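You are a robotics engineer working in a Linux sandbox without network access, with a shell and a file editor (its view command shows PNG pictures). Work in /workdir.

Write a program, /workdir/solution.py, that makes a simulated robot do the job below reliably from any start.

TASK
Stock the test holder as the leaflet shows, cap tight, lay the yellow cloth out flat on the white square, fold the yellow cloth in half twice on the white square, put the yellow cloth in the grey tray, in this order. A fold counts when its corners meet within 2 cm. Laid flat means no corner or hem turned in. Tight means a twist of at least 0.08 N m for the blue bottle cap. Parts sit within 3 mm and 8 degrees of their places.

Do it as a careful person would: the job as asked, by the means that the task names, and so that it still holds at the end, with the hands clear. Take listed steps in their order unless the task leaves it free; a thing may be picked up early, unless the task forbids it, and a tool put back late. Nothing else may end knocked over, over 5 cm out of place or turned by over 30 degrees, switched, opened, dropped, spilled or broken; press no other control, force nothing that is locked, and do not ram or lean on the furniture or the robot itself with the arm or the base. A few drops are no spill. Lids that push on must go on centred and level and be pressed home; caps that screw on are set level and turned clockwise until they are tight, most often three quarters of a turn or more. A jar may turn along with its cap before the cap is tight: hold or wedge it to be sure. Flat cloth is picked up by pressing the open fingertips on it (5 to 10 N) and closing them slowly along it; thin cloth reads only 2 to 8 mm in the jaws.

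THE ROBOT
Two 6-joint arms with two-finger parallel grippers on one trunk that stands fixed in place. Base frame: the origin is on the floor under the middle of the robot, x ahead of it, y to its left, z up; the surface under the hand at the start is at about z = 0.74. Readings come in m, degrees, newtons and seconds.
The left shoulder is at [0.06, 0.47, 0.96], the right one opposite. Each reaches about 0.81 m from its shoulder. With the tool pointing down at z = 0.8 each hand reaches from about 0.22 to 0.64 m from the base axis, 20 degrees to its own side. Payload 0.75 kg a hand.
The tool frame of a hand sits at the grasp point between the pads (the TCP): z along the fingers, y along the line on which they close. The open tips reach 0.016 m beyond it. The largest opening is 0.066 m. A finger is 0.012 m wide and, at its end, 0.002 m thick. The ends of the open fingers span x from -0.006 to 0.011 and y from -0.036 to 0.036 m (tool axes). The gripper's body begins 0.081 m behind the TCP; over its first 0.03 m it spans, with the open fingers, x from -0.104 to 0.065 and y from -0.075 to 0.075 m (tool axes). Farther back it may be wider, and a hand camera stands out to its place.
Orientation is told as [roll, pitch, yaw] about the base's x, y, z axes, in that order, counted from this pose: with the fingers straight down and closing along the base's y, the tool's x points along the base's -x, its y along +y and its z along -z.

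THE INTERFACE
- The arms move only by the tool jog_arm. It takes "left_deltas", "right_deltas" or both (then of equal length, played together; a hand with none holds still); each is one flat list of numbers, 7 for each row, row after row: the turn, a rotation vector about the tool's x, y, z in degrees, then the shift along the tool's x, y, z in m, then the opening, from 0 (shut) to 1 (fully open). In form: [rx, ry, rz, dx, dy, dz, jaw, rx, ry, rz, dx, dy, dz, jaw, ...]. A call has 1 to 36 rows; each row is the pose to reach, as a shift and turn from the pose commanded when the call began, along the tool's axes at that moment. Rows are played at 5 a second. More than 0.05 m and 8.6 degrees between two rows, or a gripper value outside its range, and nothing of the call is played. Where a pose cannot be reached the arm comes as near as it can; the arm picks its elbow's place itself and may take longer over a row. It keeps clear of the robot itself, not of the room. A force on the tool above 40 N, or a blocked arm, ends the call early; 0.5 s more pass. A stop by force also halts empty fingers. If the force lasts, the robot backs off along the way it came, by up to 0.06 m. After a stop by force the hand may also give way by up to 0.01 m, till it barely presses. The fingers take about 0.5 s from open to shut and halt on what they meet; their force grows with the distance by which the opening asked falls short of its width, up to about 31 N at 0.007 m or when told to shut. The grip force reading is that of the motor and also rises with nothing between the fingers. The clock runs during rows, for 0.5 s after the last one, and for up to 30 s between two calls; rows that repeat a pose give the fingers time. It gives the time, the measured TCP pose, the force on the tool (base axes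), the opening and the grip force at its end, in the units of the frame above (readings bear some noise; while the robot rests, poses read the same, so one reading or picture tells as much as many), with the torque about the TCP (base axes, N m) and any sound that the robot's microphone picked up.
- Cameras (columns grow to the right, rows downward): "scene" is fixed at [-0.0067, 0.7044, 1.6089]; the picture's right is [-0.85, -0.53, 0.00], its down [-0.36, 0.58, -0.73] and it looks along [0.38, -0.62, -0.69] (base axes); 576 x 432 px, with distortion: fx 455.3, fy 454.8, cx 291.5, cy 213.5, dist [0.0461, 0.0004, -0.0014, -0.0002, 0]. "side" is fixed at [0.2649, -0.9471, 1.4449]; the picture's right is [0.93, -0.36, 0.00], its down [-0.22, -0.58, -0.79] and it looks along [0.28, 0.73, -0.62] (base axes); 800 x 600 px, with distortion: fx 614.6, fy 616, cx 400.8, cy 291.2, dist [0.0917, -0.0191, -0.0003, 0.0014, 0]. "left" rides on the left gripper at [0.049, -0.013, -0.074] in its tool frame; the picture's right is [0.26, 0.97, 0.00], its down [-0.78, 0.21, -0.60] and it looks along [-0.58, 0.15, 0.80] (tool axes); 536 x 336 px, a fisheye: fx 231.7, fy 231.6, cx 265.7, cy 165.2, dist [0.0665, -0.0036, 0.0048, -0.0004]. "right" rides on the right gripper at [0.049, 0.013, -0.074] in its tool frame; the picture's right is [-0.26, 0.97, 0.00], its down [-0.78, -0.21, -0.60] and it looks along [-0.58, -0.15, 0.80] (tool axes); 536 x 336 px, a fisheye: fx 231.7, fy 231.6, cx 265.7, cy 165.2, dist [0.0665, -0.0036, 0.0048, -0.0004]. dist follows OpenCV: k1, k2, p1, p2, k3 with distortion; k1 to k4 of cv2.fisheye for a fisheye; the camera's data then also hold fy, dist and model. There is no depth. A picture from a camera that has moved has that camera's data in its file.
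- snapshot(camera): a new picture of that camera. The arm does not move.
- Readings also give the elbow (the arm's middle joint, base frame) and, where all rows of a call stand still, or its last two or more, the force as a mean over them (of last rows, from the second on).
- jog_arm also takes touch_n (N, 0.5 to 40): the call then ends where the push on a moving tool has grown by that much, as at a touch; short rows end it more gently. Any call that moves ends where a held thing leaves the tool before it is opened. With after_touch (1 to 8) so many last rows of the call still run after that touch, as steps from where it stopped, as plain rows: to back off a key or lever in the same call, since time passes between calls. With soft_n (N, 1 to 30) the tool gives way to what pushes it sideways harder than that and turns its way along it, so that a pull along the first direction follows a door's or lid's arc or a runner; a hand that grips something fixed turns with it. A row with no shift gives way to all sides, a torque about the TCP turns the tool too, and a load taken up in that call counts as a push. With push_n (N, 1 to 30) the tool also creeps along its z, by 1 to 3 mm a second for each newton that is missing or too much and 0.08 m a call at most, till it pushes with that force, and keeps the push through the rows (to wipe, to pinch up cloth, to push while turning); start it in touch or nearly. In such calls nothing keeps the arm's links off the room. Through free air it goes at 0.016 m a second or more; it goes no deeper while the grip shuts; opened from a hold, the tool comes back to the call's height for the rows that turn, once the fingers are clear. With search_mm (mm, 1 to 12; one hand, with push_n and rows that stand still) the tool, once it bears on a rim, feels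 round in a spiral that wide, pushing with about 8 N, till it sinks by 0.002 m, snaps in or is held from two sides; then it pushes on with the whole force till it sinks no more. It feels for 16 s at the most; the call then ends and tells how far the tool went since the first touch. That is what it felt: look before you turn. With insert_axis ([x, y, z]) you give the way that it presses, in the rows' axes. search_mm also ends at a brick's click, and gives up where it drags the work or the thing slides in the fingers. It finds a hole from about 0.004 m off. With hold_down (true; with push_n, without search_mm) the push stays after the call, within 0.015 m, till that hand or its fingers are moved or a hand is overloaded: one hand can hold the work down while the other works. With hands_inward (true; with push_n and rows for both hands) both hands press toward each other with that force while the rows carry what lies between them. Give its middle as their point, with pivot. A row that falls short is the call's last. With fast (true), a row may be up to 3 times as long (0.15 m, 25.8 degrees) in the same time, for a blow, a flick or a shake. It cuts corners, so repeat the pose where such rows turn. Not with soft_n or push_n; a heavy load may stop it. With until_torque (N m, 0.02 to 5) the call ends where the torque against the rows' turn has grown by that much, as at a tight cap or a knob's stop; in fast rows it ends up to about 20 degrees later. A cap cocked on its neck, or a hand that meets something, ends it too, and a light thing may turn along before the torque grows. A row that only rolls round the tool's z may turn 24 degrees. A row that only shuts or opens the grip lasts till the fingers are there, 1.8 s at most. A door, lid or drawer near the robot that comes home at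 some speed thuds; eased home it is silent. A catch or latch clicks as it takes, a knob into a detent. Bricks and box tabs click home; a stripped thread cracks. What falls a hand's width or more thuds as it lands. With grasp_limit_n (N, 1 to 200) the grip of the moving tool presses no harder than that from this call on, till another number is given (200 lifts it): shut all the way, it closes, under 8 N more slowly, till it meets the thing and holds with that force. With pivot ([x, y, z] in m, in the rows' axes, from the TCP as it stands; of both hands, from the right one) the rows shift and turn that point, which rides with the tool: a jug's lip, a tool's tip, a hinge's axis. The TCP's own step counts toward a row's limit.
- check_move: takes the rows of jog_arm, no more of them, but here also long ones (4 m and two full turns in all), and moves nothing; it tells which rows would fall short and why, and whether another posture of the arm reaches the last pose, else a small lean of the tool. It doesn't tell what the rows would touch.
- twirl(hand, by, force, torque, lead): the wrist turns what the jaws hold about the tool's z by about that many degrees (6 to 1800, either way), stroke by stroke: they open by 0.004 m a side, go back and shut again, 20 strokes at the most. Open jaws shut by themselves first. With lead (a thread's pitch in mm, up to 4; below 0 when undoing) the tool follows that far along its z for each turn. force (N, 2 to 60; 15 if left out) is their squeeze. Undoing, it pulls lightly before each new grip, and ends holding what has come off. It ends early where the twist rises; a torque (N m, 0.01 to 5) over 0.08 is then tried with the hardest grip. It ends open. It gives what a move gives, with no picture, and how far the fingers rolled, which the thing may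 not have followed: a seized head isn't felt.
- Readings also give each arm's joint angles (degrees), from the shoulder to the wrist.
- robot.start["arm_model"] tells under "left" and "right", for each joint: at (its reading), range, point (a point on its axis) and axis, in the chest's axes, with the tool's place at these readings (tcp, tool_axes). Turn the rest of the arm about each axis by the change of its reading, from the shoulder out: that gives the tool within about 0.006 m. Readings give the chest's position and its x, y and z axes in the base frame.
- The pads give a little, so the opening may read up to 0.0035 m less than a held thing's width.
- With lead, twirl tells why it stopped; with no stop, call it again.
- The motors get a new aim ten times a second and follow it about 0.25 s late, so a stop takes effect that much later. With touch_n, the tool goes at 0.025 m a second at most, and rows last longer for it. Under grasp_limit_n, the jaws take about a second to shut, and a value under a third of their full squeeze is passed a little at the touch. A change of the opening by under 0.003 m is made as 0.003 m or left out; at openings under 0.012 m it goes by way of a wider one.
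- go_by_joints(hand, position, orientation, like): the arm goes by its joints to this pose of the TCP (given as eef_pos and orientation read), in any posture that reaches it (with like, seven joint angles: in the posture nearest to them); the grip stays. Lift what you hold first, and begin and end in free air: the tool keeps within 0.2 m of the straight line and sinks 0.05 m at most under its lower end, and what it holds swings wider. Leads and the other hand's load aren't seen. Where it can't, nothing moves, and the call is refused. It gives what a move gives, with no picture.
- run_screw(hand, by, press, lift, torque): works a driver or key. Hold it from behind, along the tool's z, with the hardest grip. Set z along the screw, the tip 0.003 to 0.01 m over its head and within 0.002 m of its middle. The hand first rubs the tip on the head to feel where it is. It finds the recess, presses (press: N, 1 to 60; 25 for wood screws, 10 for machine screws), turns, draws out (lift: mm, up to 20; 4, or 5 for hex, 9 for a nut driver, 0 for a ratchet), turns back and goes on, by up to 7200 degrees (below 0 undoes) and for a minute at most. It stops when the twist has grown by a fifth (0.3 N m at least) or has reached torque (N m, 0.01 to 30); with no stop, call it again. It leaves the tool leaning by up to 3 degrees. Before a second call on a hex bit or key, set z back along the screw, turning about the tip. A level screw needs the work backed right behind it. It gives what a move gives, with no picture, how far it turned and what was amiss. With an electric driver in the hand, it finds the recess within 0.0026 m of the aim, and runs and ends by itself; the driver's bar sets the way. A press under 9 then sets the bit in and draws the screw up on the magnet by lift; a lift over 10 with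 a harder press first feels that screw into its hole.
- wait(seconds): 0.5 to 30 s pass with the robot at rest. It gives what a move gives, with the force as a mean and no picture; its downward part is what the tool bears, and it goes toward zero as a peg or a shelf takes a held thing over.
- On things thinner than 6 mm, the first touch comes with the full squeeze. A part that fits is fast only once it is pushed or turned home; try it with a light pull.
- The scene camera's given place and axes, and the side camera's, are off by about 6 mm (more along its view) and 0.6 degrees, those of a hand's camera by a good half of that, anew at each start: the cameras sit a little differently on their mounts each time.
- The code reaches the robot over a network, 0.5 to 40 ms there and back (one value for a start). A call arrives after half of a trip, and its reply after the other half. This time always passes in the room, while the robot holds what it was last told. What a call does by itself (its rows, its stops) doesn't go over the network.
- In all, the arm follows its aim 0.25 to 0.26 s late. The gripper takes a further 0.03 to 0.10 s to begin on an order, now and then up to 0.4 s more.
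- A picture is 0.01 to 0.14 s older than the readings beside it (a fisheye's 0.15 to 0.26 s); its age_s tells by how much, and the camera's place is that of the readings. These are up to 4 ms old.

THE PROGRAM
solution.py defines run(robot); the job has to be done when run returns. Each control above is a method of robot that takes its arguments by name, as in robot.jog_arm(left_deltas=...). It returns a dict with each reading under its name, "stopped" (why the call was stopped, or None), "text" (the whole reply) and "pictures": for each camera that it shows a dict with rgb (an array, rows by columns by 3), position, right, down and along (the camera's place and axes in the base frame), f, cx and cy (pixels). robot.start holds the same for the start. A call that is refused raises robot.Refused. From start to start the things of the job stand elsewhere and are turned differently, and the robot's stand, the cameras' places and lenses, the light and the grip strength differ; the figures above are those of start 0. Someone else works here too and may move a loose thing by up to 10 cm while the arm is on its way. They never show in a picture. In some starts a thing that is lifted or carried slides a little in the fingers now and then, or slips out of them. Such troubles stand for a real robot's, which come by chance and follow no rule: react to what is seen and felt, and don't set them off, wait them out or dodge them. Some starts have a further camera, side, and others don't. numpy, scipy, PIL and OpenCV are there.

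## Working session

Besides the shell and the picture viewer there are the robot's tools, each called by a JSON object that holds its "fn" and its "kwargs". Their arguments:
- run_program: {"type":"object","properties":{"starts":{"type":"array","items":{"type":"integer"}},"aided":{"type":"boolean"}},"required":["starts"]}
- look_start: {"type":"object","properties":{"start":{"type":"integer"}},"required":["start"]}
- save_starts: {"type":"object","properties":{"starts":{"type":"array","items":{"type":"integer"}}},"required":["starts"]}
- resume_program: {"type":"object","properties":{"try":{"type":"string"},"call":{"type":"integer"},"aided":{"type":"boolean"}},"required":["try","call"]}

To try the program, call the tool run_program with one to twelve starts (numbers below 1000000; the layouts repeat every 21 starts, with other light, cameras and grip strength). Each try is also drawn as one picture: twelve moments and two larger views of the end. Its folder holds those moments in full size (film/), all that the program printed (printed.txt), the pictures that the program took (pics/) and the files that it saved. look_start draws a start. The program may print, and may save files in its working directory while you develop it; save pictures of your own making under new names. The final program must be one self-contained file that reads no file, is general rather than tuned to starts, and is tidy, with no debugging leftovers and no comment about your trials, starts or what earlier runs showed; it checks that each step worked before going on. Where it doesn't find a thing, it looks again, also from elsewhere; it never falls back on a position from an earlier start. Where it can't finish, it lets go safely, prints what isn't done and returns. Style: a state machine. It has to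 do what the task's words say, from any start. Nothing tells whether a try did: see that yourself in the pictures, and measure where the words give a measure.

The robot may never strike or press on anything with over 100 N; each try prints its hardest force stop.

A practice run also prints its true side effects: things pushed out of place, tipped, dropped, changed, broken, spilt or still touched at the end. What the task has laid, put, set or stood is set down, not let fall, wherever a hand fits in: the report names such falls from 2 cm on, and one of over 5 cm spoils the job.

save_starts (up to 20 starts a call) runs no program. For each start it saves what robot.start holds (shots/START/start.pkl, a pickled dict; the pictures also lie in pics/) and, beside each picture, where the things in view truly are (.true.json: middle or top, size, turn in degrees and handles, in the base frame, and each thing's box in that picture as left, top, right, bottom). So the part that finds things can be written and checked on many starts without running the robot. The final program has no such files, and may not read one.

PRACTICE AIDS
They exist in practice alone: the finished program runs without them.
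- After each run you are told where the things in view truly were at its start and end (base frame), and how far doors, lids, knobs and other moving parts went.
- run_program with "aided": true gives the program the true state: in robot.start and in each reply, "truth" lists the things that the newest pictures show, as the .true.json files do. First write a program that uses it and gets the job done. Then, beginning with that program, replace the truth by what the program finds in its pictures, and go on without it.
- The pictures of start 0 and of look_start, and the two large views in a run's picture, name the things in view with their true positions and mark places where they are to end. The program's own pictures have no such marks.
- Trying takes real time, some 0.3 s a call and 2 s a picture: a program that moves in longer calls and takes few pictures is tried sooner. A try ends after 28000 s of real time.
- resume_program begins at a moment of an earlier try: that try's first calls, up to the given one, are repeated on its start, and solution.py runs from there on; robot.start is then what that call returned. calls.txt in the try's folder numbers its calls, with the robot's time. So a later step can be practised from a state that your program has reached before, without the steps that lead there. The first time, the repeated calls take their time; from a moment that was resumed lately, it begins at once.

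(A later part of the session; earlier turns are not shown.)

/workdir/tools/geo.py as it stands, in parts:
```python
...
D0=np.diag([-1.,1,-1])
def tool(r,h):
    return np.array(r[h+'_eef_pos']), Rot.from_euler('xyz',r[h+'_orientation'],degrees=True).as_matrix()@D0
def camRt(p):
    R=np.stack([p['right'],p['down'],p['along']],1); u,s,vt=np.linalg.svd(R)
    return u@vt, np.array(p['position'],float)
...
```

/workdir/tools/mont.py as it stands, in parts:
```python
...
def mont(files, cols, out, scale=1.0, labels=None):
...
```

```bash
cd /workdir; cat > tools/kin.py <<'E'
import sys,pickle; sys.path.insert(0,'tools')
from geo import *
IDX=[0,1,3,4,5,6]
class Kin:
    def __init__(s,m,chest):
        s.at=np.radians(np.array(m['at'])[IDX]); s.pt=np.array(m['point'])[IDX]+chest; s.ax=np.array(m['axis'])[IDX]; s.ax/=np.linalg.norm(s.ax,axis=1,keepdims=True)
        s.p=np.array(m['tcp'])+chest; u,_,vt=np.linalg.svd(np.array(m['tool_axes']).T); s.R=u@vt
    def fk(s,q):
        R=np.eye(3); t=np.zeros(3); A=[];P=[]
        for j in range(6):
            A.append(R@s.ax[j]); P.append(R@s.pt[j]+t)
            Rj=Rot.from_rotvec(s.ax[j]*(q[j]-s.at[j])).as_matrix()
            t=t+R@(s.pt[j]-Rj@s.pt[j]); R=R@Rj
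        return R@s.p+t,R@s.R,np.array(A),np.array(P)
def jq(r,h): return np.radians(np.array(r[h+'_joint angles'])[IDX])
E
cat > tools/fitkin.py <<'E'
import sys,pickle; sys.path.insert(0,'tools')
from kin import *
from scipy.optimize import least_squares
np.set_printoptions(precision=2,suppress=True,linewidth=170)
run=sys.argv[1]
L=pickle.load(open(f'runs/{run}/log.pkl','rb')); s=L[0][2]
P,X,cnt=pickle.load(open(f'runs/{run}/sfm.pkl','rb'))
K={h:Kin(s['arm_model'][h],np.array([0,0,0.96])) for h in ('left','right')}
for i,(h,c,r,q) in enumerate(L[1:]):
    p,R=tool(r,h); p2,R2,A,Pt=K[h].fk(jq(r,h)); Rc,tc=camRt(q['pictures'][h])
    er=Rot.from_matrix(P[i][0]@Rc.T); 
    ptrue=P[i][1]+er.apply(p-tc)
    if i%2==0 or i>60: print(i,h[0],cnt[i],'q',np.degrees(jq(r,h)).round(0),'fk',(p2-p)*1e3,'cmd',(p-c[0])*1e3,'rot(tool)',R.T@er.as_rotvec(degrees=True),'dp',(ptrue-p)*1e3)
E
python3 tools/fitkin.py 004_start0
```

```text
0 r 229 q [ 2. 22. 90.  0. 69. 11.] fk [ 0.02  0.25 -0.15] cmd [-5.33  0.25 -7.88] rot(tool) [-1.98  0.51  2.89] dp [6.86 2.08 5.61]
2 r 217 q [ -7.  15. 113.  10.  40. -33.] fk [ 0.14 -0.06  0.4 ] cmd [-5.65  2.56 -7.05] rot(tool) [-1.37 -0.78  3.9 ] dp [11.09 -0.27  8.01]
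4 r 140 q [ -3.  32.  82.  -0.  67. -27.] fk [0.28 0.28 0.17] cmd [-5.36  1.41 -8.47] rot(tool) [-1.99 -0.78  2.95] dp [8.7  3.92 7.2 ]
6 r 144 q [ -3.  27.  88.  -0.  67. -14.] fk [ 0.42 -0.01  0.57] cmd [-5.75 -2.18 -8.33] rot(tool) [-2.1 -0.4  3. ] dp [8.63 3.07 6.71]
8 r 155 q [ 0. 30. 81.  0. 71. 24.] fk [ 0.09 -0.05  0.24] cmd [ -3.36  -1.57 -16.  ] rot(tool) [-1.87  0.93  2.85] dp [6.76 1.83 6.71]
10 r 155 q [ -3.  30.  87.  -0.  64. -21.] fk [ 0.31 -0.36 -0.24] cmd [-2.31  1.63 -3.65] rot(tool) [-1.98 -0.56  3.09] dp [8.76 3.13 7.1 ]
12 r 131 q [ -3.  32.  82.  -0.  67. -29.] fk [0.09 0.07 0.23] cmd [-5.68  2.19 -8.34] rot(tool) [-1.94 -0.85  2.97] dp [8.84 4.23 7.35]
14 r 110 q [ 4. 32. 83. -0. 66. 39.] fk [-0.22  0.12 -0.45] cmd [-6.12 -1.72 -8.28] rot(tool) [-1.39  1.3   3.05] dp [ 5.28 -0.13  5.82]
16 r 97 q [  5.  15. 102.  -0.  65. -44.] fk [ 0.29 -0.03  0.07] cmd [ -2.09  -1.38 -11.17] rot(tool) [-1.81 -1.05  3.06] dp [5.32 3.61 5.51]
18 r 78 q [ 38.   8. 120.  -6.  38.  18.] fk [ 0.36  0.2  -0.05] cmd [-1.12 -1.47 -2.67] rot(tool) [-0.95  1.18  3.99] dp [ 0.58 -7.44 -0.2 ]
20 r 201 q [ 24.   4. 123.  -9.  42.  31.] fk [-0.1   0.14 -0.36] cmd [-3.06  0.62 -8.61] rot(tool) [-0.8   0.99  3.93] dp [ 3.55 -6.25  1.18]
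22 r 123 q [ 11.  21. 106.  29.  32. -96.] fk [-0.23 -0.36 -0.74] cmd [ -3.64  -2.98 -15.5 ] rot(tool) [-0.47 -1.33  4.13] dp [3.9  1.51 6.18]
24 r 164 q [18. 14. 98.  0. 69. 36.] fk [ 0.43 -0.23  0.4 ] cmd [-4.43 -2.85 -7.31] rot(tool) [-1.32  1.43  2.9 ] dp [ 1.91 -1.35  2.59]
26 r 102 q [ 17.  31.  85.  -0.  66. -10.] fk [-0.25  0.58  0.07] cmd [ -4.15   0.55 -15.87] rot(tool) [-2.31  0.35  2.97] dp [2.86 0.35 4.95]
28 r 47 q [  24.   12.  119.   29.   26. -120.] fk [0.06 0.25 0.41] cmd [ -3.21  -0.46 -11.33] rot(tool) [-0.9  -1.17  4.23] dp [ 0.66 -2.66  6.23]
30 r 91 q [  6.  32.  75.  -0.  75. -75.] fk [-0.08 -0.1   0.48] cmd [ -2.46  -0.65 -17.58] rot(tool) [-1.24 -1.87  2.56] dp [3.63 7.15 6.08]
32 r 141 q [ 10.  24.  83.  -0.  75. -24.] fk [ 0.41 -0.12  0.38] cmd [ -2.12   1.6  -15.06] rot(tool) [-2.24 -0.41  2.56] dp [3.67 4.44 4.66]
34 r 79 q [ 18.  13. 107.   0.  62.  81.] fk [-0.16  0.02 -0.07] cmd [ -2.22   0.17 -10.17] rot(tool) [0.14 1.39 3.34] dp [ 0.54 -4.58  1.62]
36 r 75 q [ 11.  48.  54.   0.  79. -17.] fk [-0.2  -0.2   0.33] cmd [ -5.18   0.41 -10.66] rot(tool) [-2.23 -0.13  2.31] dp [3.48 4.46 5.28]
38 r 118 q [  8.  14. 100.   0.  68. -22.] fk [ 0.12 -0.34 -0.03] cmd [ -1.15  -1.44 -11.04] rot(tool) [-2.04 -0.45  2.92] dp [5.12 2.98 4.14]
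40 r 52 q [ 38.  28.  87.   0.  67. -16.] fk [-0.13  0.15 -0.22] cmd [-3.48 -4.83 -7.53] rot(tool) [-2.27  0.47  3.05] dp [-3.47 -1.87  0.29]
42 r 169 q [  4.   2. 126.  -8.  40.  28.] fk [ 0.12  0.16 -0.24] cmd [-2.76 -1.53 -8.26] rot(tool) [-1.09  0.59  3.99] dp [ 7.04 -4.78  4.37]
44 r 159 q [ -0.  10. 108.  -0.  64.  13.] fk [-0.08 -0.37  0.24] cmd [-5.39  1.26 -6.79] rot(tool) [-1.9   0.45  3.1 ] dp [ 7.41 -0.09  4.94]
46 l 28 q [  32.   52.   55. -140.  -45.    2.] fk [-0.18  0.09 -0.29] cmd [ -6.02   0.69 -14.32] rot(tool) [1.33 5.61 5.13] dp [ 0.81 -7.16 -6.73]
48 l 69 q [ 49.  36.  79. -12.  38. -57.] fk [ 0.27 -0.1  -0.04] cmd [ -3.36   6.74 -12.36] rot(tool) [1.26 3.35 4.25] dp [-10.74  -3.46 -12.83]
50 l 37 q [ 50.  26. 100.   7.  26. -56.] fk [-0.26 -0.22  0.51] cmd [ -1.43   3.62 -17.52] rot(tool) [1.48 2.38 4.83] dp [-15.33  -9.5  -16.  ]
52 l 106 q [ 45.  40.  68.   0.  74. -14.] fk [-0.36 -0.42  0.28] cmd [ -1.92   2.9  -18.56] rot(tool) [-1.44  3.39  2.74] dp [-10.41   1.73 -10.33]
54 l 74 q [35. 53. 36. -0. 92. 18.] fk [-0.2  -0.32  0.47] cmd [ -0.97   4.79 -11.63] rot(tool) [-2.61  1.93  1.57] dp [-15.26  10.3   -9.55]
56 l 29 q [  47.   44.   57.    3.   66. -131.] fk [-0.18 -0.31  0.19] cmd [ 0.54  2.77 -7.08] rot(tool) [ 4.   -0.37  3.62] dp [-13.45   4.14 -10.12]
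58 l 66 q [ 31.  46.  42.  -0.  93. -64.] fk [-0.13  0.3   0.09] cmd [ -3.48   0.17 -11.52] rot(tool) [1.82 3.53 1.56] dp [-20.09   4.4  -11.46]
60 l 118 q [45. 41. 58.  0. 83. 24.] fk [-0.1   0.17 -0.55] cmd [  0.18   2.96 -20.41] rot(tool) [-3.18  1.53  2.3 ] dp [-10.09   7.11  -9.89]
61 l 92 q [ 56.  24.  98. -21.  35. 117.] fk [-0.34  0.44 -0.26] cmd [  0.43   4.28 -17.17] rot(tool) [-1.38 -3.23  4.42] dp [ -7.     4.87 -13.22]
62 l 131 q [55. 46. 53.  0. 82. 19.] fk [-0.25 -0.08  0.17] cmd [ -5.44   2.59 -10.72] rot(tool) [-3.13  1.69  2.31] dp [-4.89  3.41 -8.37]
63 l 71 q [56. 27. 82. -5. 59. 86.] fk [-0.45  0.37 -0.31] cmd [ -3.1    0.17 -18.13] rot(tool) [-2.65 -2.26  3.49] dp [ -7.96   7.01 -11.22]
64 l 107 q [36. 45. 55. -0. 82.  1.] fk [ 0.03 -0.17 -0.2 ] cmd [ -4.24   2.49 -10.16] rot(tool) [-2.24  2.88  2.42] dp [-13.34   6.42 -10.92]
65 l 118 q [ 46.  40.  64.  -0.  78. -16.] fk [ 0.17 -0.4   0.19] cmd [ -4.1    0.93 -19.65] rot(tool) [-1.44  3.31  2.61] dp [-10.06   2.82 -10.57]
66 l 100 q [39. 46. 55.  0. 80.  0.] fk [-0.23  0.24  0.09] cmd [ -2.75   4.2  -11.03] rot(tool) [-2.16  2.91  2.51] dp [-11.84   5.31 -10.52]
67 l 91 q [53. 55. 41.  0. 85. 36.] fk [-0.11 -0.33  0.22] cmd [ -4.71   2.52 -11.74] rot(tool) [-3.43  0.65  2.07] dp [-6.04  5.61 -8.29]
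68 l 131 q [46. 22. 94. -0. 66. -9.] fk [0.22 0.26 0.28] cmd [ -3.25  -0.26 -13.18] rot(tool) [-1.53  3.14  3.29] dp [-11.19   1.41 -12.03]
69 l 94 q [ 53.  54.  54. -33.  37. -82.] fk [-0.18 -0.18 -0.24] cmd [ -2.02   6.31 -15.54] rot(tool) [3.   2.87 4.25] dp [-7.25 -0.64 -9.76]
```

```bash
cd /workdir; cat > tools/fitkin.py <<'E'
import sys,pickle; sys.path.insert(0,'tools')
from kin import *
from scipy.optimize import least_squares
np.set_printoptions(precision=2,suppress=True,linewidth=170)
for run in sys.argv[1:]:
  L=pickle.load(open(f'runs/{run}/log.pkl','rb')); s=L[0][2]
  P,X,cnt=pickle.load(open(f'runs/{run}/sfm.pkl','rb'))
  K={h:Kin(s['arm_model'][h],np.array([0,0,0.96])) for h in ('left','right')}
  data=[]; prev={h:jq(s,h) for h in K}
  for i,(h,c,r,q) in enumerate(L[1:]):
    p,R=tool(r,h); qq=jq(r,h); p2,R2,A,Pt=K[h].fk(qq); Rc,tc=camRt(q['pictures'][h])
    # link masses
    com=[(Pt[1]+Pt[2])/2,(Pt[2]+Pt[3])/2,(Pt[3]+Pt[4])/2,(Pt[4]+Pt[5])/2,Pt[5]+R2@np.array([-0.015,0,0.01])]; ms=[0.79,0.32,0.41,0.12,0.6]
    tau=np.zeros(6)
    for j in range(1,6):
        for k in range(j-1,5): tau[j]+=A[j]@np.cross(com[k]-Pt[j],[0,0,-9.81*ms[k]])
    if cnt[i]>=45: data.append(dict(h=h,q=qq,p=p,R=R,p2=p2,R2=R2,Rm=R.T@Rc,tm=R.T@(tc-p),tau=tau,dir=np.sign(qq-prev[h]),P=P[i],i=i))
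    prev[h]=qq
  def res(x,mode,show=False):
    G=Rot.from_rotvec(x[:3]); out=[]
    for d in data:
        y=x[7:37] if d['h']=='right' else x[37:67]
        dq=y[:6].copy()
        if mode>=1: dq+=y[12:18]*d['tau']
        if mode>=2: dq+=y[18:24]*d['dir']
        if mode>=3: dq+=y[24:30]*np.tanh(d['tau']/0.02)
        p,R,_,_=K[d['h']].fk(d['q']+dq)
        p=p+d['p']-d['p2']; R=d['R']@d['R2'].T@R
        Rc=R@Rot.from_rotvec(y[6:9]).as_matrix()@d['Rm']; tc=p+R@(d['tm']+y[9:12])
        c0=np.array([0.5,-0.1,0.8])
        Ro=G.as_matrix()@d['P'][0]; to=c0+(1+x[6])*G.apply(d['P'][1]-c0)+x[3:6]
        out.append(np.r_[R.T@Rot.from_matrix(Ro@Rc.T).as_rotvec(degrees=True)/0.2,(to-tc)*1e3])
    out=np.array(out)
    if show: return out
    sg=np.r_[[.05]*3,[.02]*3,.05,np.tile(np.r_[[.06]*6,[.01]*3,[.003]*3,[.01]*3,[.1]*3,[.02]*6,[.02]*6],2)]
    return np.r_[out.ravel(),x/sg]
  for mode in range(4):
    o=least_squares(res,np.zeros(67),args=(mode,),x_scale=0.01,loss='soft_l1'); x=o.x; e=res(x,mode,True)
    print(run,'mode',mode,'rms rot',e[:,:3].std(0)*.2,'pos',e[:,3:].std(0),'gauge',np.degrees(x[:3]),x[3:6]*1e3,x[6].round(4))
    if mode in (1,3):
      for y in (x[7:37],x[37:67]): print('   dq',np.degrees(y[:6]),'cam',np.degrees(y[6:9]),y[9:12]*1e3,'\n     comp',np.degrees(y[12:18]),'dir',np.degrees(y[18:24]),'sgn',np.degrees(y[24:30]))
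E
python3 tools/fitkin.py 004_start0 004_start4
```

```text
004_start0 mode 0 rms rot [0.1  0.09 0.08] pos [0.46 0.52 0.68] gauge [ 1.27  0.35 -1.76] [3.56 5.93 1.93] 0.0035
004_start0 mode 1 rms rot [0.09 0.08 0.07] pos [0.44 0.49 0.67] gauge [ 1.25  0.37 -1.77] [3.7  5.78 1.69] 0.0035
   dq [-0.71 -0.18  0.15  3.31  0.72  2.68] cam [-0.28 -0.16  0.07] [-3.04 -0.85  1.23] 
     comp [-0.   -0.01  0.   -0.31 -0.34  0.6 ] dir [ 0. -0. -0. -0.  0.  0.] sgn [-0. -0. -0. -0.  0. -0.]
   dq [ 0.59  0.69 -0.44 -3.27  3.87 -3.18] cam [0.23 0.03 0.03] [-3.88  2.64  2.3 ] 
     comp [ 0.   -0.04  0.02  0.75 -0.79  0.93] dir [0. 0. 0. 0. 0. 0.] sgn [0. 0. 0. 0. 0. 0.]
004_start0 mode 2 rms rot [0.09 0.08 0.07] pos [0.44 0.47 0.65] gauge [ 1.24  0.37 -1.77] [3.75 5.72 1.64] 0.0037
004_start0 mode 3 rms rot [0.09 0.08 0.07] pos [0.45 0.47 0.65] gauge [ 1.24  0.37 -1.78] [3.85 5.76 1.37] 0.0039
   dq [-0.71 -0.06  0.12  3.29  0.67  2.68] cam [-0.29 -0.18  0.07] [-3.08 -0.85  1.16] 
     comp [-0.   -0.02  0.   -0.28 -0.62  0.06] dir [-0.    0.02  0.01  0.   -0.02  0.02] sgn [-0.   -0.01  0.01  0.    0.08  0.01]
   dq [ 0.56  0.62 -0.24 -3.27  3.93 -3.21] cam [0.22 0.01 0.03] [-3.92  2.56  2.47] 
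     comp [-0.   -0.04 -0.03  0.18 -0.48  1.62] dir [0.02 0.01 0.04 0.01 0.06 0.  ] sgn [ 0.    0.07 -0.03  0.08 -0.12 -0.02]
004_start4 mode 0 rms rot [0.09 0.12 0.07] pos [0.5  0.58 0.78] gauge [-0.41  0.53  1.03] [-2.24  0.7  -1.49] 0.0084
004_start4 mode 1 rms rot [0.08 0.11 0.07] pos [0.5  0.59 0.77] gauge [-0.39  0.54  1.07] [-2.49  1.24 -1.24] 0.0088
   dq [ 0.43 -0.06  0.6  -1.84  0.42 -0.57] cam [ 0.27 -0.17 -0.03] [-2.66  0.3  -0.12] 
     comp [ 0.    0.01 -0.08 -0.44  0.29  1.85] dir [-0. -0. -0.  0. -0. -0.] sgn [ 0. -0.  0. -0.  0.  0.]
   dq [-0.76 -0.76  0.39  2.5  -0.22  1.9 ] cam [ 0.38 -0.04 -0.11] [ 4.49  1.29 -4.7 ] 
     comp [ 0.    0.06  0.03  0.39  0.28 -0.13] dir [0. 0. 0. 0. 0. 0.] sgn [0. 0. 0. 0. 0. 0.]
004_start4 mode 2 rms rot [0.08 0.12 0.07] pos [0.49 0.58 0.76] gauge [-0.39  0.54  1.07] [-2.44  1.2  -1.32] 0.0089
004_start4 mode 3 rms rot [0.08 0.12 0.07] pos [0.49 0.58 0.76] gauge [-0.39  0.54  1.07] [-2.45  1.21 -1.29] 0.0089
   dq [ 0.42 -0.07  0.53 -1.84  0.4  -0.57] cam [ 0.27 -0.17 -0.03] [-2.68  0.3  -0.09] 
     comp [-0.    0.02 -0.07 -0.26  0.21 -0.53] dir [ 0.   -0.    0.01  0.    0.   -0.  ] sgn [ 0.   -0.01  0.06 -0.02  0.04  0.11]
   dq [-0.77 -0.71  0.23  2.49 -0.31  1.9 ] cam [ 0.39 -0.04 -0.11] [ 4.48  1.29 -4.6 ] 
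     comp [ 0.    0.06  0.07  0.62  0.2  -0.46] dir [-0.    0.    0.03  0.02  0.02 -0.01] sgn [-0.   -0.08  0.03 -0.01  0.13  0.01]
```

```bash
cd /workdir; cat >> tools/kin.py <<'E'
def ik(K,p,R,q):
    q=q.copy()
    for _ in range(30):
        p2,R2,A,P=K.fk(q); e=np.r_[p-p2,Rot.from_matrix(R@R2.T).as_rotvec()]
        J=np.concatenate([np.cross(A,p2-P).T,A.T]); d=np.linalg.solve(J.T@J+1e-9*np.eye(6),J.T@e); q+=d*min(1,0.4/np.abs(d).max())
        if np.abs(e).max()<1e-7: break
    return q
def grav(K,q):
    p2,R2,A,Pt=K.fk(q)
    com=[(Pt[1]+Pt[2])/2,(Pt[2]+Pt[3])/2,(Pt[3]+Pt[4])/2,(Pt[4]+Pt[5])/2,Pt[5]+R2@np.array([-0.015,0,0.01])]; ms=[0.79,0.32,0.41,0.12,0.6]
    tau=np.zeros(6)
    for j in range(1,6):
        for k in range(j-1,5): tau[j]+=A[j]@np.cross(com[k]-Pt[j],[0,0,-9.81*ms[k]])
    return tau
def jac(K,q):
    p2,R2,A,P=K.fk(q); return np.concatenate([np.cross(A,p2-P).T,A.T])
E
python3 -c "import matplotlib" ; cat > tools/plot.py <<'E'
import numpy as np, cv2
COL=[(200,0,0),(0,0,220),(0,150,0),(0,140,220),(160,0,160),(120,120,0)]
def plot(series,title='',w=600,h=380,line=False):
    im=np.full((h,w,3),255,np.uint8)
    xs=np.concatenate([np.ravel(s[0]) for s in series]); ys=np.concatenate([np.ravel(s[1]) for s in series])
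    x0,x1,y0,y1=xs.min(),xs.max()+1e-9,ys.min(),ys.max()+1e-9
    f=lambda x,y:(int(50+(x-x0)/(x1-x0)*(w-60)),int(h-25-(y-y0)/(y1-y0)*(h-45)))
    for v in np.linspace(y0,y1,6): cv2.line(im,f(x0,v),f(x1,v),(225,225,225)); cv2.putText(im,f'{v:.2f}',(0,f(x0,v)[1]+4),0,0.4,(0,0,0))
    for v in np.linspace(x0,x1,6): cv2.putText(im,f'{v:.2f}',(f(v,y0)[0]-25,h-6),0,0.4,(0,0,0))
    for k,s in enumerate(series):
        P=[f(x,y) for x,y in zip(s[0],s[1])]
        for p in P: cv2.circle(im,p,2,COL[k%6],-1)
        if line: cv2.polylines(im,[np.array(P)],False,COL[k%6])
    cv2.putText(im,title,(200,14),0,0.5,(0,0,0)); return im
E
python3 - <<'E'
import sys,pickle; sys.path.insert(0,'tools')
from kin import *; from plot import plot; from mont import mont
D=[]
for run in ['004_start0','004_start4']:
  L=pickle.load(open(f'runs/{run}/log.pkl','rb')); s=L[0][2]
  K={h:Kin(s['arm_model'][h],np.array([0,0,0.96])) for h in ('left','right')}
  prev={h:jq(s,h) for h in K}
  for i,(h,c,r,q) in enumerate(L[1:]):
    qm=ik(K[h],*tool(r,h),jq(r,h)); qc=ik(K[h],c[0],c[1],qm)
    w=np.r_[r[h+'_mean force'],r[h+'_torque']]
    D.append((run,h,np.degrees(qm-qc),grav(K[h],qm),np.sign(qm-prev[h]),jac(K[h],qm).T@w)); prev[h]=qm
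ims=[]
for j in range(6):
    ims.append(plot([([d[3][j] for d in D if d[4][j]==sg and d[0]==run],[d[2][j] for d in D if d[4][j]==sg and d[0]==run]) for run in ['004_start0','004_start4'] for sg in (1,-1)],f'j{j} err vs grav'))
for j in range(3):
    ims.append(plot([([d[5][j] for d in D if d[4][j]==sg and d[0]==run],[d[2][j] for d in D if d[4][j]==sg and d[0]==run]) for run in ['004_start0','004_start4'] for sg in (1,-1)],f'j{j} err vs read torque'))
mont(ims,3,'view/a.png')
E
```

```text
Traceback (most recent call last):
  File "<string>", line 1, in <module>
    import matplotlib
ModuleNotFoundError: No module named 'matplotlib'
```

View /workdir/view/a.png

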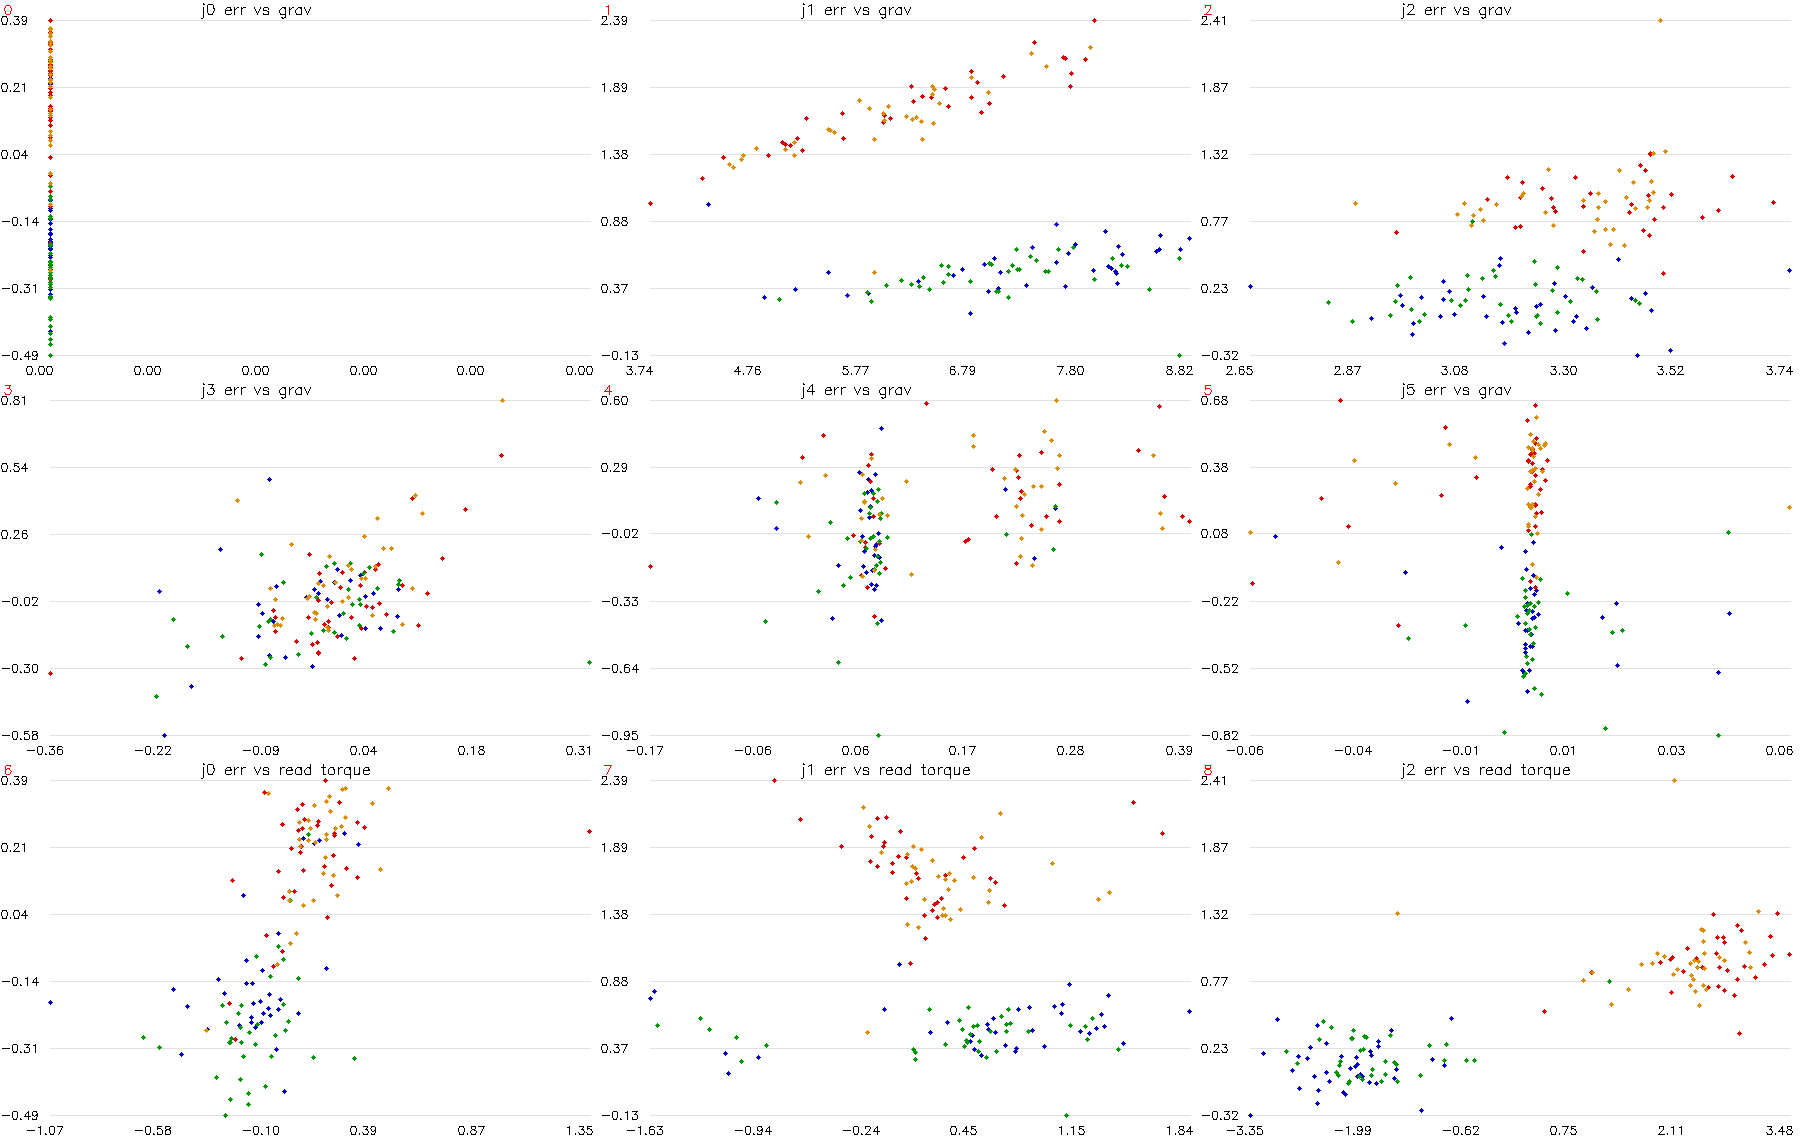

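```bash
cd /workdir; (cat tools/geo.py; sed -n '3,$p' tools/kin.py; cat <<'E'
import pickle,time
def run(robot):
    s=robot.start; h='right'
    K=Kin(s['arm_model'][h],np.array([0,0,0.96]))
    log=[]
    p=np.array([0.55,-0.35,0.88]); R=D0.copy()
    r=robot.go_by_joints(hand=h,position=p.tolist(),orientation=[0,0,0])
    st={'p':p,'R':R}
    def rec(tag,r): log.append((tag,st['p'].copy(),st['R'].copy(),{k:v for k,v in r.items() if k not in('pictures','text')}))
    rec('gbj',r)
    def go(tag,poses):
        rows=[]
        for p,R in poses: rows+=list(Rot.from_matrix(st['R'].T@R).as_rotvec(degrees=True))+list(st['R'].T@(p-st['p']))+[1.0]
        r=robot.jog_arm(right_deltas=[float(v) for v in rows]); st['p'],st['R']=poses[-1]; rec(tag,r); return r
    for i in range(4): r=go('still',[(p,R)])
    rec('wait',robot.wait(seconds=3))
    q0=ik(K,p,R,jq(r,h))
    t=time.time()
    for j in range(6):
        q=q0.copy()
        for d in [0.2]*10+[-0.2]*16+[0.2]*6:
            q[j]+=np.radians(d); go(f'j{j}',[K.fk(q)[:2]])
    print(time.time()-t)
    rng=np.random.default_rng(0); q=q0.copy()
    for i in range(60):
        qn=q0+np.radians(rng.normal(0,2,6)); n=rng.choice([1,2,5])
        go(f'r{n}',[K.fk(q+(qn-q)*(k+1)/n)[:2] for k in range(n)] if np.linalg.norm(K.fk(qn)[0]-K.fk(q)[0])<0.045 else [K.fk(q+(qn-q)*(k+1)/5)[:2] for k in range(5)]); q=qn
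        go('hold',[K.fk(q)[:2]]*2)
    pickle.dump((s['arm_model'],log),open('log.pkl','wb'))
E
) | sed 's/rng.normal(0,2,6)/rng.normal(0,1.5,6)/' > solution.py
```

```text
(no output)
```

{"fn": "run_program", "kwargs": {"starts": [2]}}

```text
start 2: the program ran to its end; ended at 271 s after 318 calls; force stops 0; side effects: none; picture: runs/005_start2/film.png
truly, at the start (base frame, m): cleaner bottle middle [0.612, -0.317, 0.776], turned 20.0 degrees; black loupe middle [0.719, -0.291, 0.755], turned 46.0 degrees; orange brush middle [0.652, -0.107, 0.745], turned 159.0 degrees; green test cell middle [0.715, -0.377, 0.765], turned -28.0 degrees; green test cell middle [0.64, -0.222, 0.765], turned -161.0 degrees; green test cell middle [0.668, -0.452, 0.765], turned 160.0 degrees; blue bottle cap middle [0.504, -0.081, 0.747], turned -51.0 degrees; yellow cloth middle [0.432, -0.211, 0.761], its own corners [[0.395, -0.139, 0.741], [0.36, -0.226, 0.741], [0.415, -0.286, 0.742], [0.481, -0.215, 0.747]], 27% lying open; white square top [0.485, 0.09, 0.74], turned -90.0 degrees; grey tray top [0.409, -0.452, 0.743], turned -85.0 degrees; grey tray middle [0.409, -0.452, 0.751], turned -85.0 degrees; silver power switch middle [0.355, -0.586, 0.757], turned -90.0 degrees; green safe speaker middle [0.397, -0.586, 0.756], turned -90.0 degrees; silver power switch middle [0.355, -0.622, 0.757], turned -90.0 degrees; green safe speaker middle [0.397, -0.622, 0.756], turned -90.0 degrees
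truly, at the end (base frame, m): cleaner bottle middle [0.612, -0.317, 0.776], turned 20.0 degrees; black loupe middle [0.719, -0.291, 0.755], turned 46.0 degrees; orange brush middle [0.652, -0.107, 0.745], turned 159.0 degrees; green test cell middle [0.715, -0.377, 0.765], turned -28.0 degrees; green test cell middle [0.64, -0.222, 0.765], turned -161.0 degrees; green test cell middle [0.668, -0.452, 0.765], turned 160.0 degrees; blue bottle cap middle [0.504, -0.081, 0.747], turned -51.0 degrees; yellow cloth middle [0.432, -0.211, 0.761], its own corners [[0.395, -0.139, 0.741], [0.36, -0.226, 0.741], [0.415, -0.286, 0.742], [0.481, -0.215, 0.747]], 27% lying open; white square top [0.485, 0.09, 0.74], turned -90.0 degrees; grey tray top [0.409, -0.452, 0.743], turned -85.0 degrees; grey tray middle [0.409, -0.452, 0.751], turned -85.0 degrees; green safe speaker middle [0.397, -0.586, 0.756], turned -90.0 degrees; leaflet middle [0.869, -0.325, 0.873], turned -89.0 degrees; silver power switch middle [0.355, -0.586, 0.757], turned -90.0 degrees; green safe speaker middle [0.397, -0.622, 0.756], turned -90.0 degrees; silver power switch middle [0.355, -0.622, 0.757], turned -90.0 degrees
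169.7301471233368
```

```bash
cd /workdir; ls -l --time-style=full-iso runs/004_start*/{solution.py,log.pkl,film.png} runs/005*/{solution.py,log.pkl} runs/004_start*/pics/000_left.png; python3 - <<'E'
import sys,pickle; sys.path.insert(0,'tools')
from kin import *; from plot import plot; from mont import mont
np.set_printoptions(precision=2,suppress=True,linewidth=170)
m,L=pickle.load(open('runs/005_start2/log.pkl','rb')); h='right'
K=Kin(m[h],np.array([0,0,0.96]))
D=[]
for tag,p,R,r in L:
    qm=ik(K,*tool(r,h),jq(r,h)); qc=ik(K,p,R,qm); D.append((tag,np.degrees(qm),np.degrees(qc),r,np.degrees(jq(r,h))))
for d in D[:6]: print(d[0],d[1]-d[2],d[3]['right_wrist_force'])
ims=[]
for j in range(6):
    E=[d for d in D if d[0]==f'j{j}']
    ims.append(plot([([d[2][j] for d in E],[d[1][j] for d in E]),([d[2][j] for d in E],[d[4][j] for d in E])],f'j{j} meas vs cmd',line=True,h=300))
for j in range(6):
    S=[(D[i][1][j]-D[i-1][1][j],D[i][1][j]-D[i][2][j],D[i+1][1][j]-D[i+1][2][j]) for i in range(len(D)) if D[i][0][0]=='r']; S=np.array(S)
    ims.append(plot([(S[:,0],S[:,1]),(S[:,0],S[:,2])],f'j{j} err vs move',h=300))
mont(ims,3,'view/a.png')
E
```

```text
-rw-r--r-- 1 agent agent  1390188 1970-01-01 00:00:00.000000000 +0000 runs/004_start0/film.png
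-rw-r--r-- 1 agent agent 41633885 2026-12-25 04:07:21.954041727 +0000 runs/004_start0/log.pkl
-rw-r--r-- 1 agent agent   278809 1970-01-01 00:00:00.000000000 +0000 runs/004_start0/pics/000_left.png
-rw-r--r-- 1 agent agent     2060 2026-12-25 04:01:48.339919269 +0000 runs/004_start0/solution.py
-rw-r--r-- 1 agent agent  1372344 1970-01-01 00:00:00.000000000 +0000 runs/004_start4/film.png
-rw-r--r-- 1 agent agent 41639412 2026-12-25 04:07:20.082041811 +0000 runs/004_start4/log.pkl
-rw-r--r-- 1 agent agent   277299 1970-01-01 00:00:00.000000000 +0000 runs/004_start4/pics/000_left.png
-rw-r--r-- 1 agent agent     2060 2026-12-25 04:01:43.479970995 +0000 runs/004_start4/solution.py
-rw-r--r-- 1 agent agent   384045 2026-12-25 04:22:58.567326895 +0000 runs/005_start2/log.pkl
-rw-r--r-- 1 agent agent     4484 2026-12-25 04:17:36.243045357 +0000 runs/005_start2/solution.py
gbj [ 0.2   0.59  0.67 -0.08  0.51  0.32] [-7.6, -1.0, 0.7]
still [ 0.15  0.79  0.49 -0.08  0.49  0.26] [-8.5, -2.0, 1.3]
still [0.11 0.81 0.44 0.02 0.5  0.1 ] [-6.4, -1.0, -0.1]
still [ 0.12  0.79  0.49 -0.    0.37  0.11] [-5.3, -0.6, 0.2]
still [ 0.12  0.81  0.46 -0.    0.38  0.11] [-4.2, -0.7, 0.3]
wait [ 0.15  0.81  0.43 -0.    0.41  0.14] [-4.1, -0.4, 0.7]
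```

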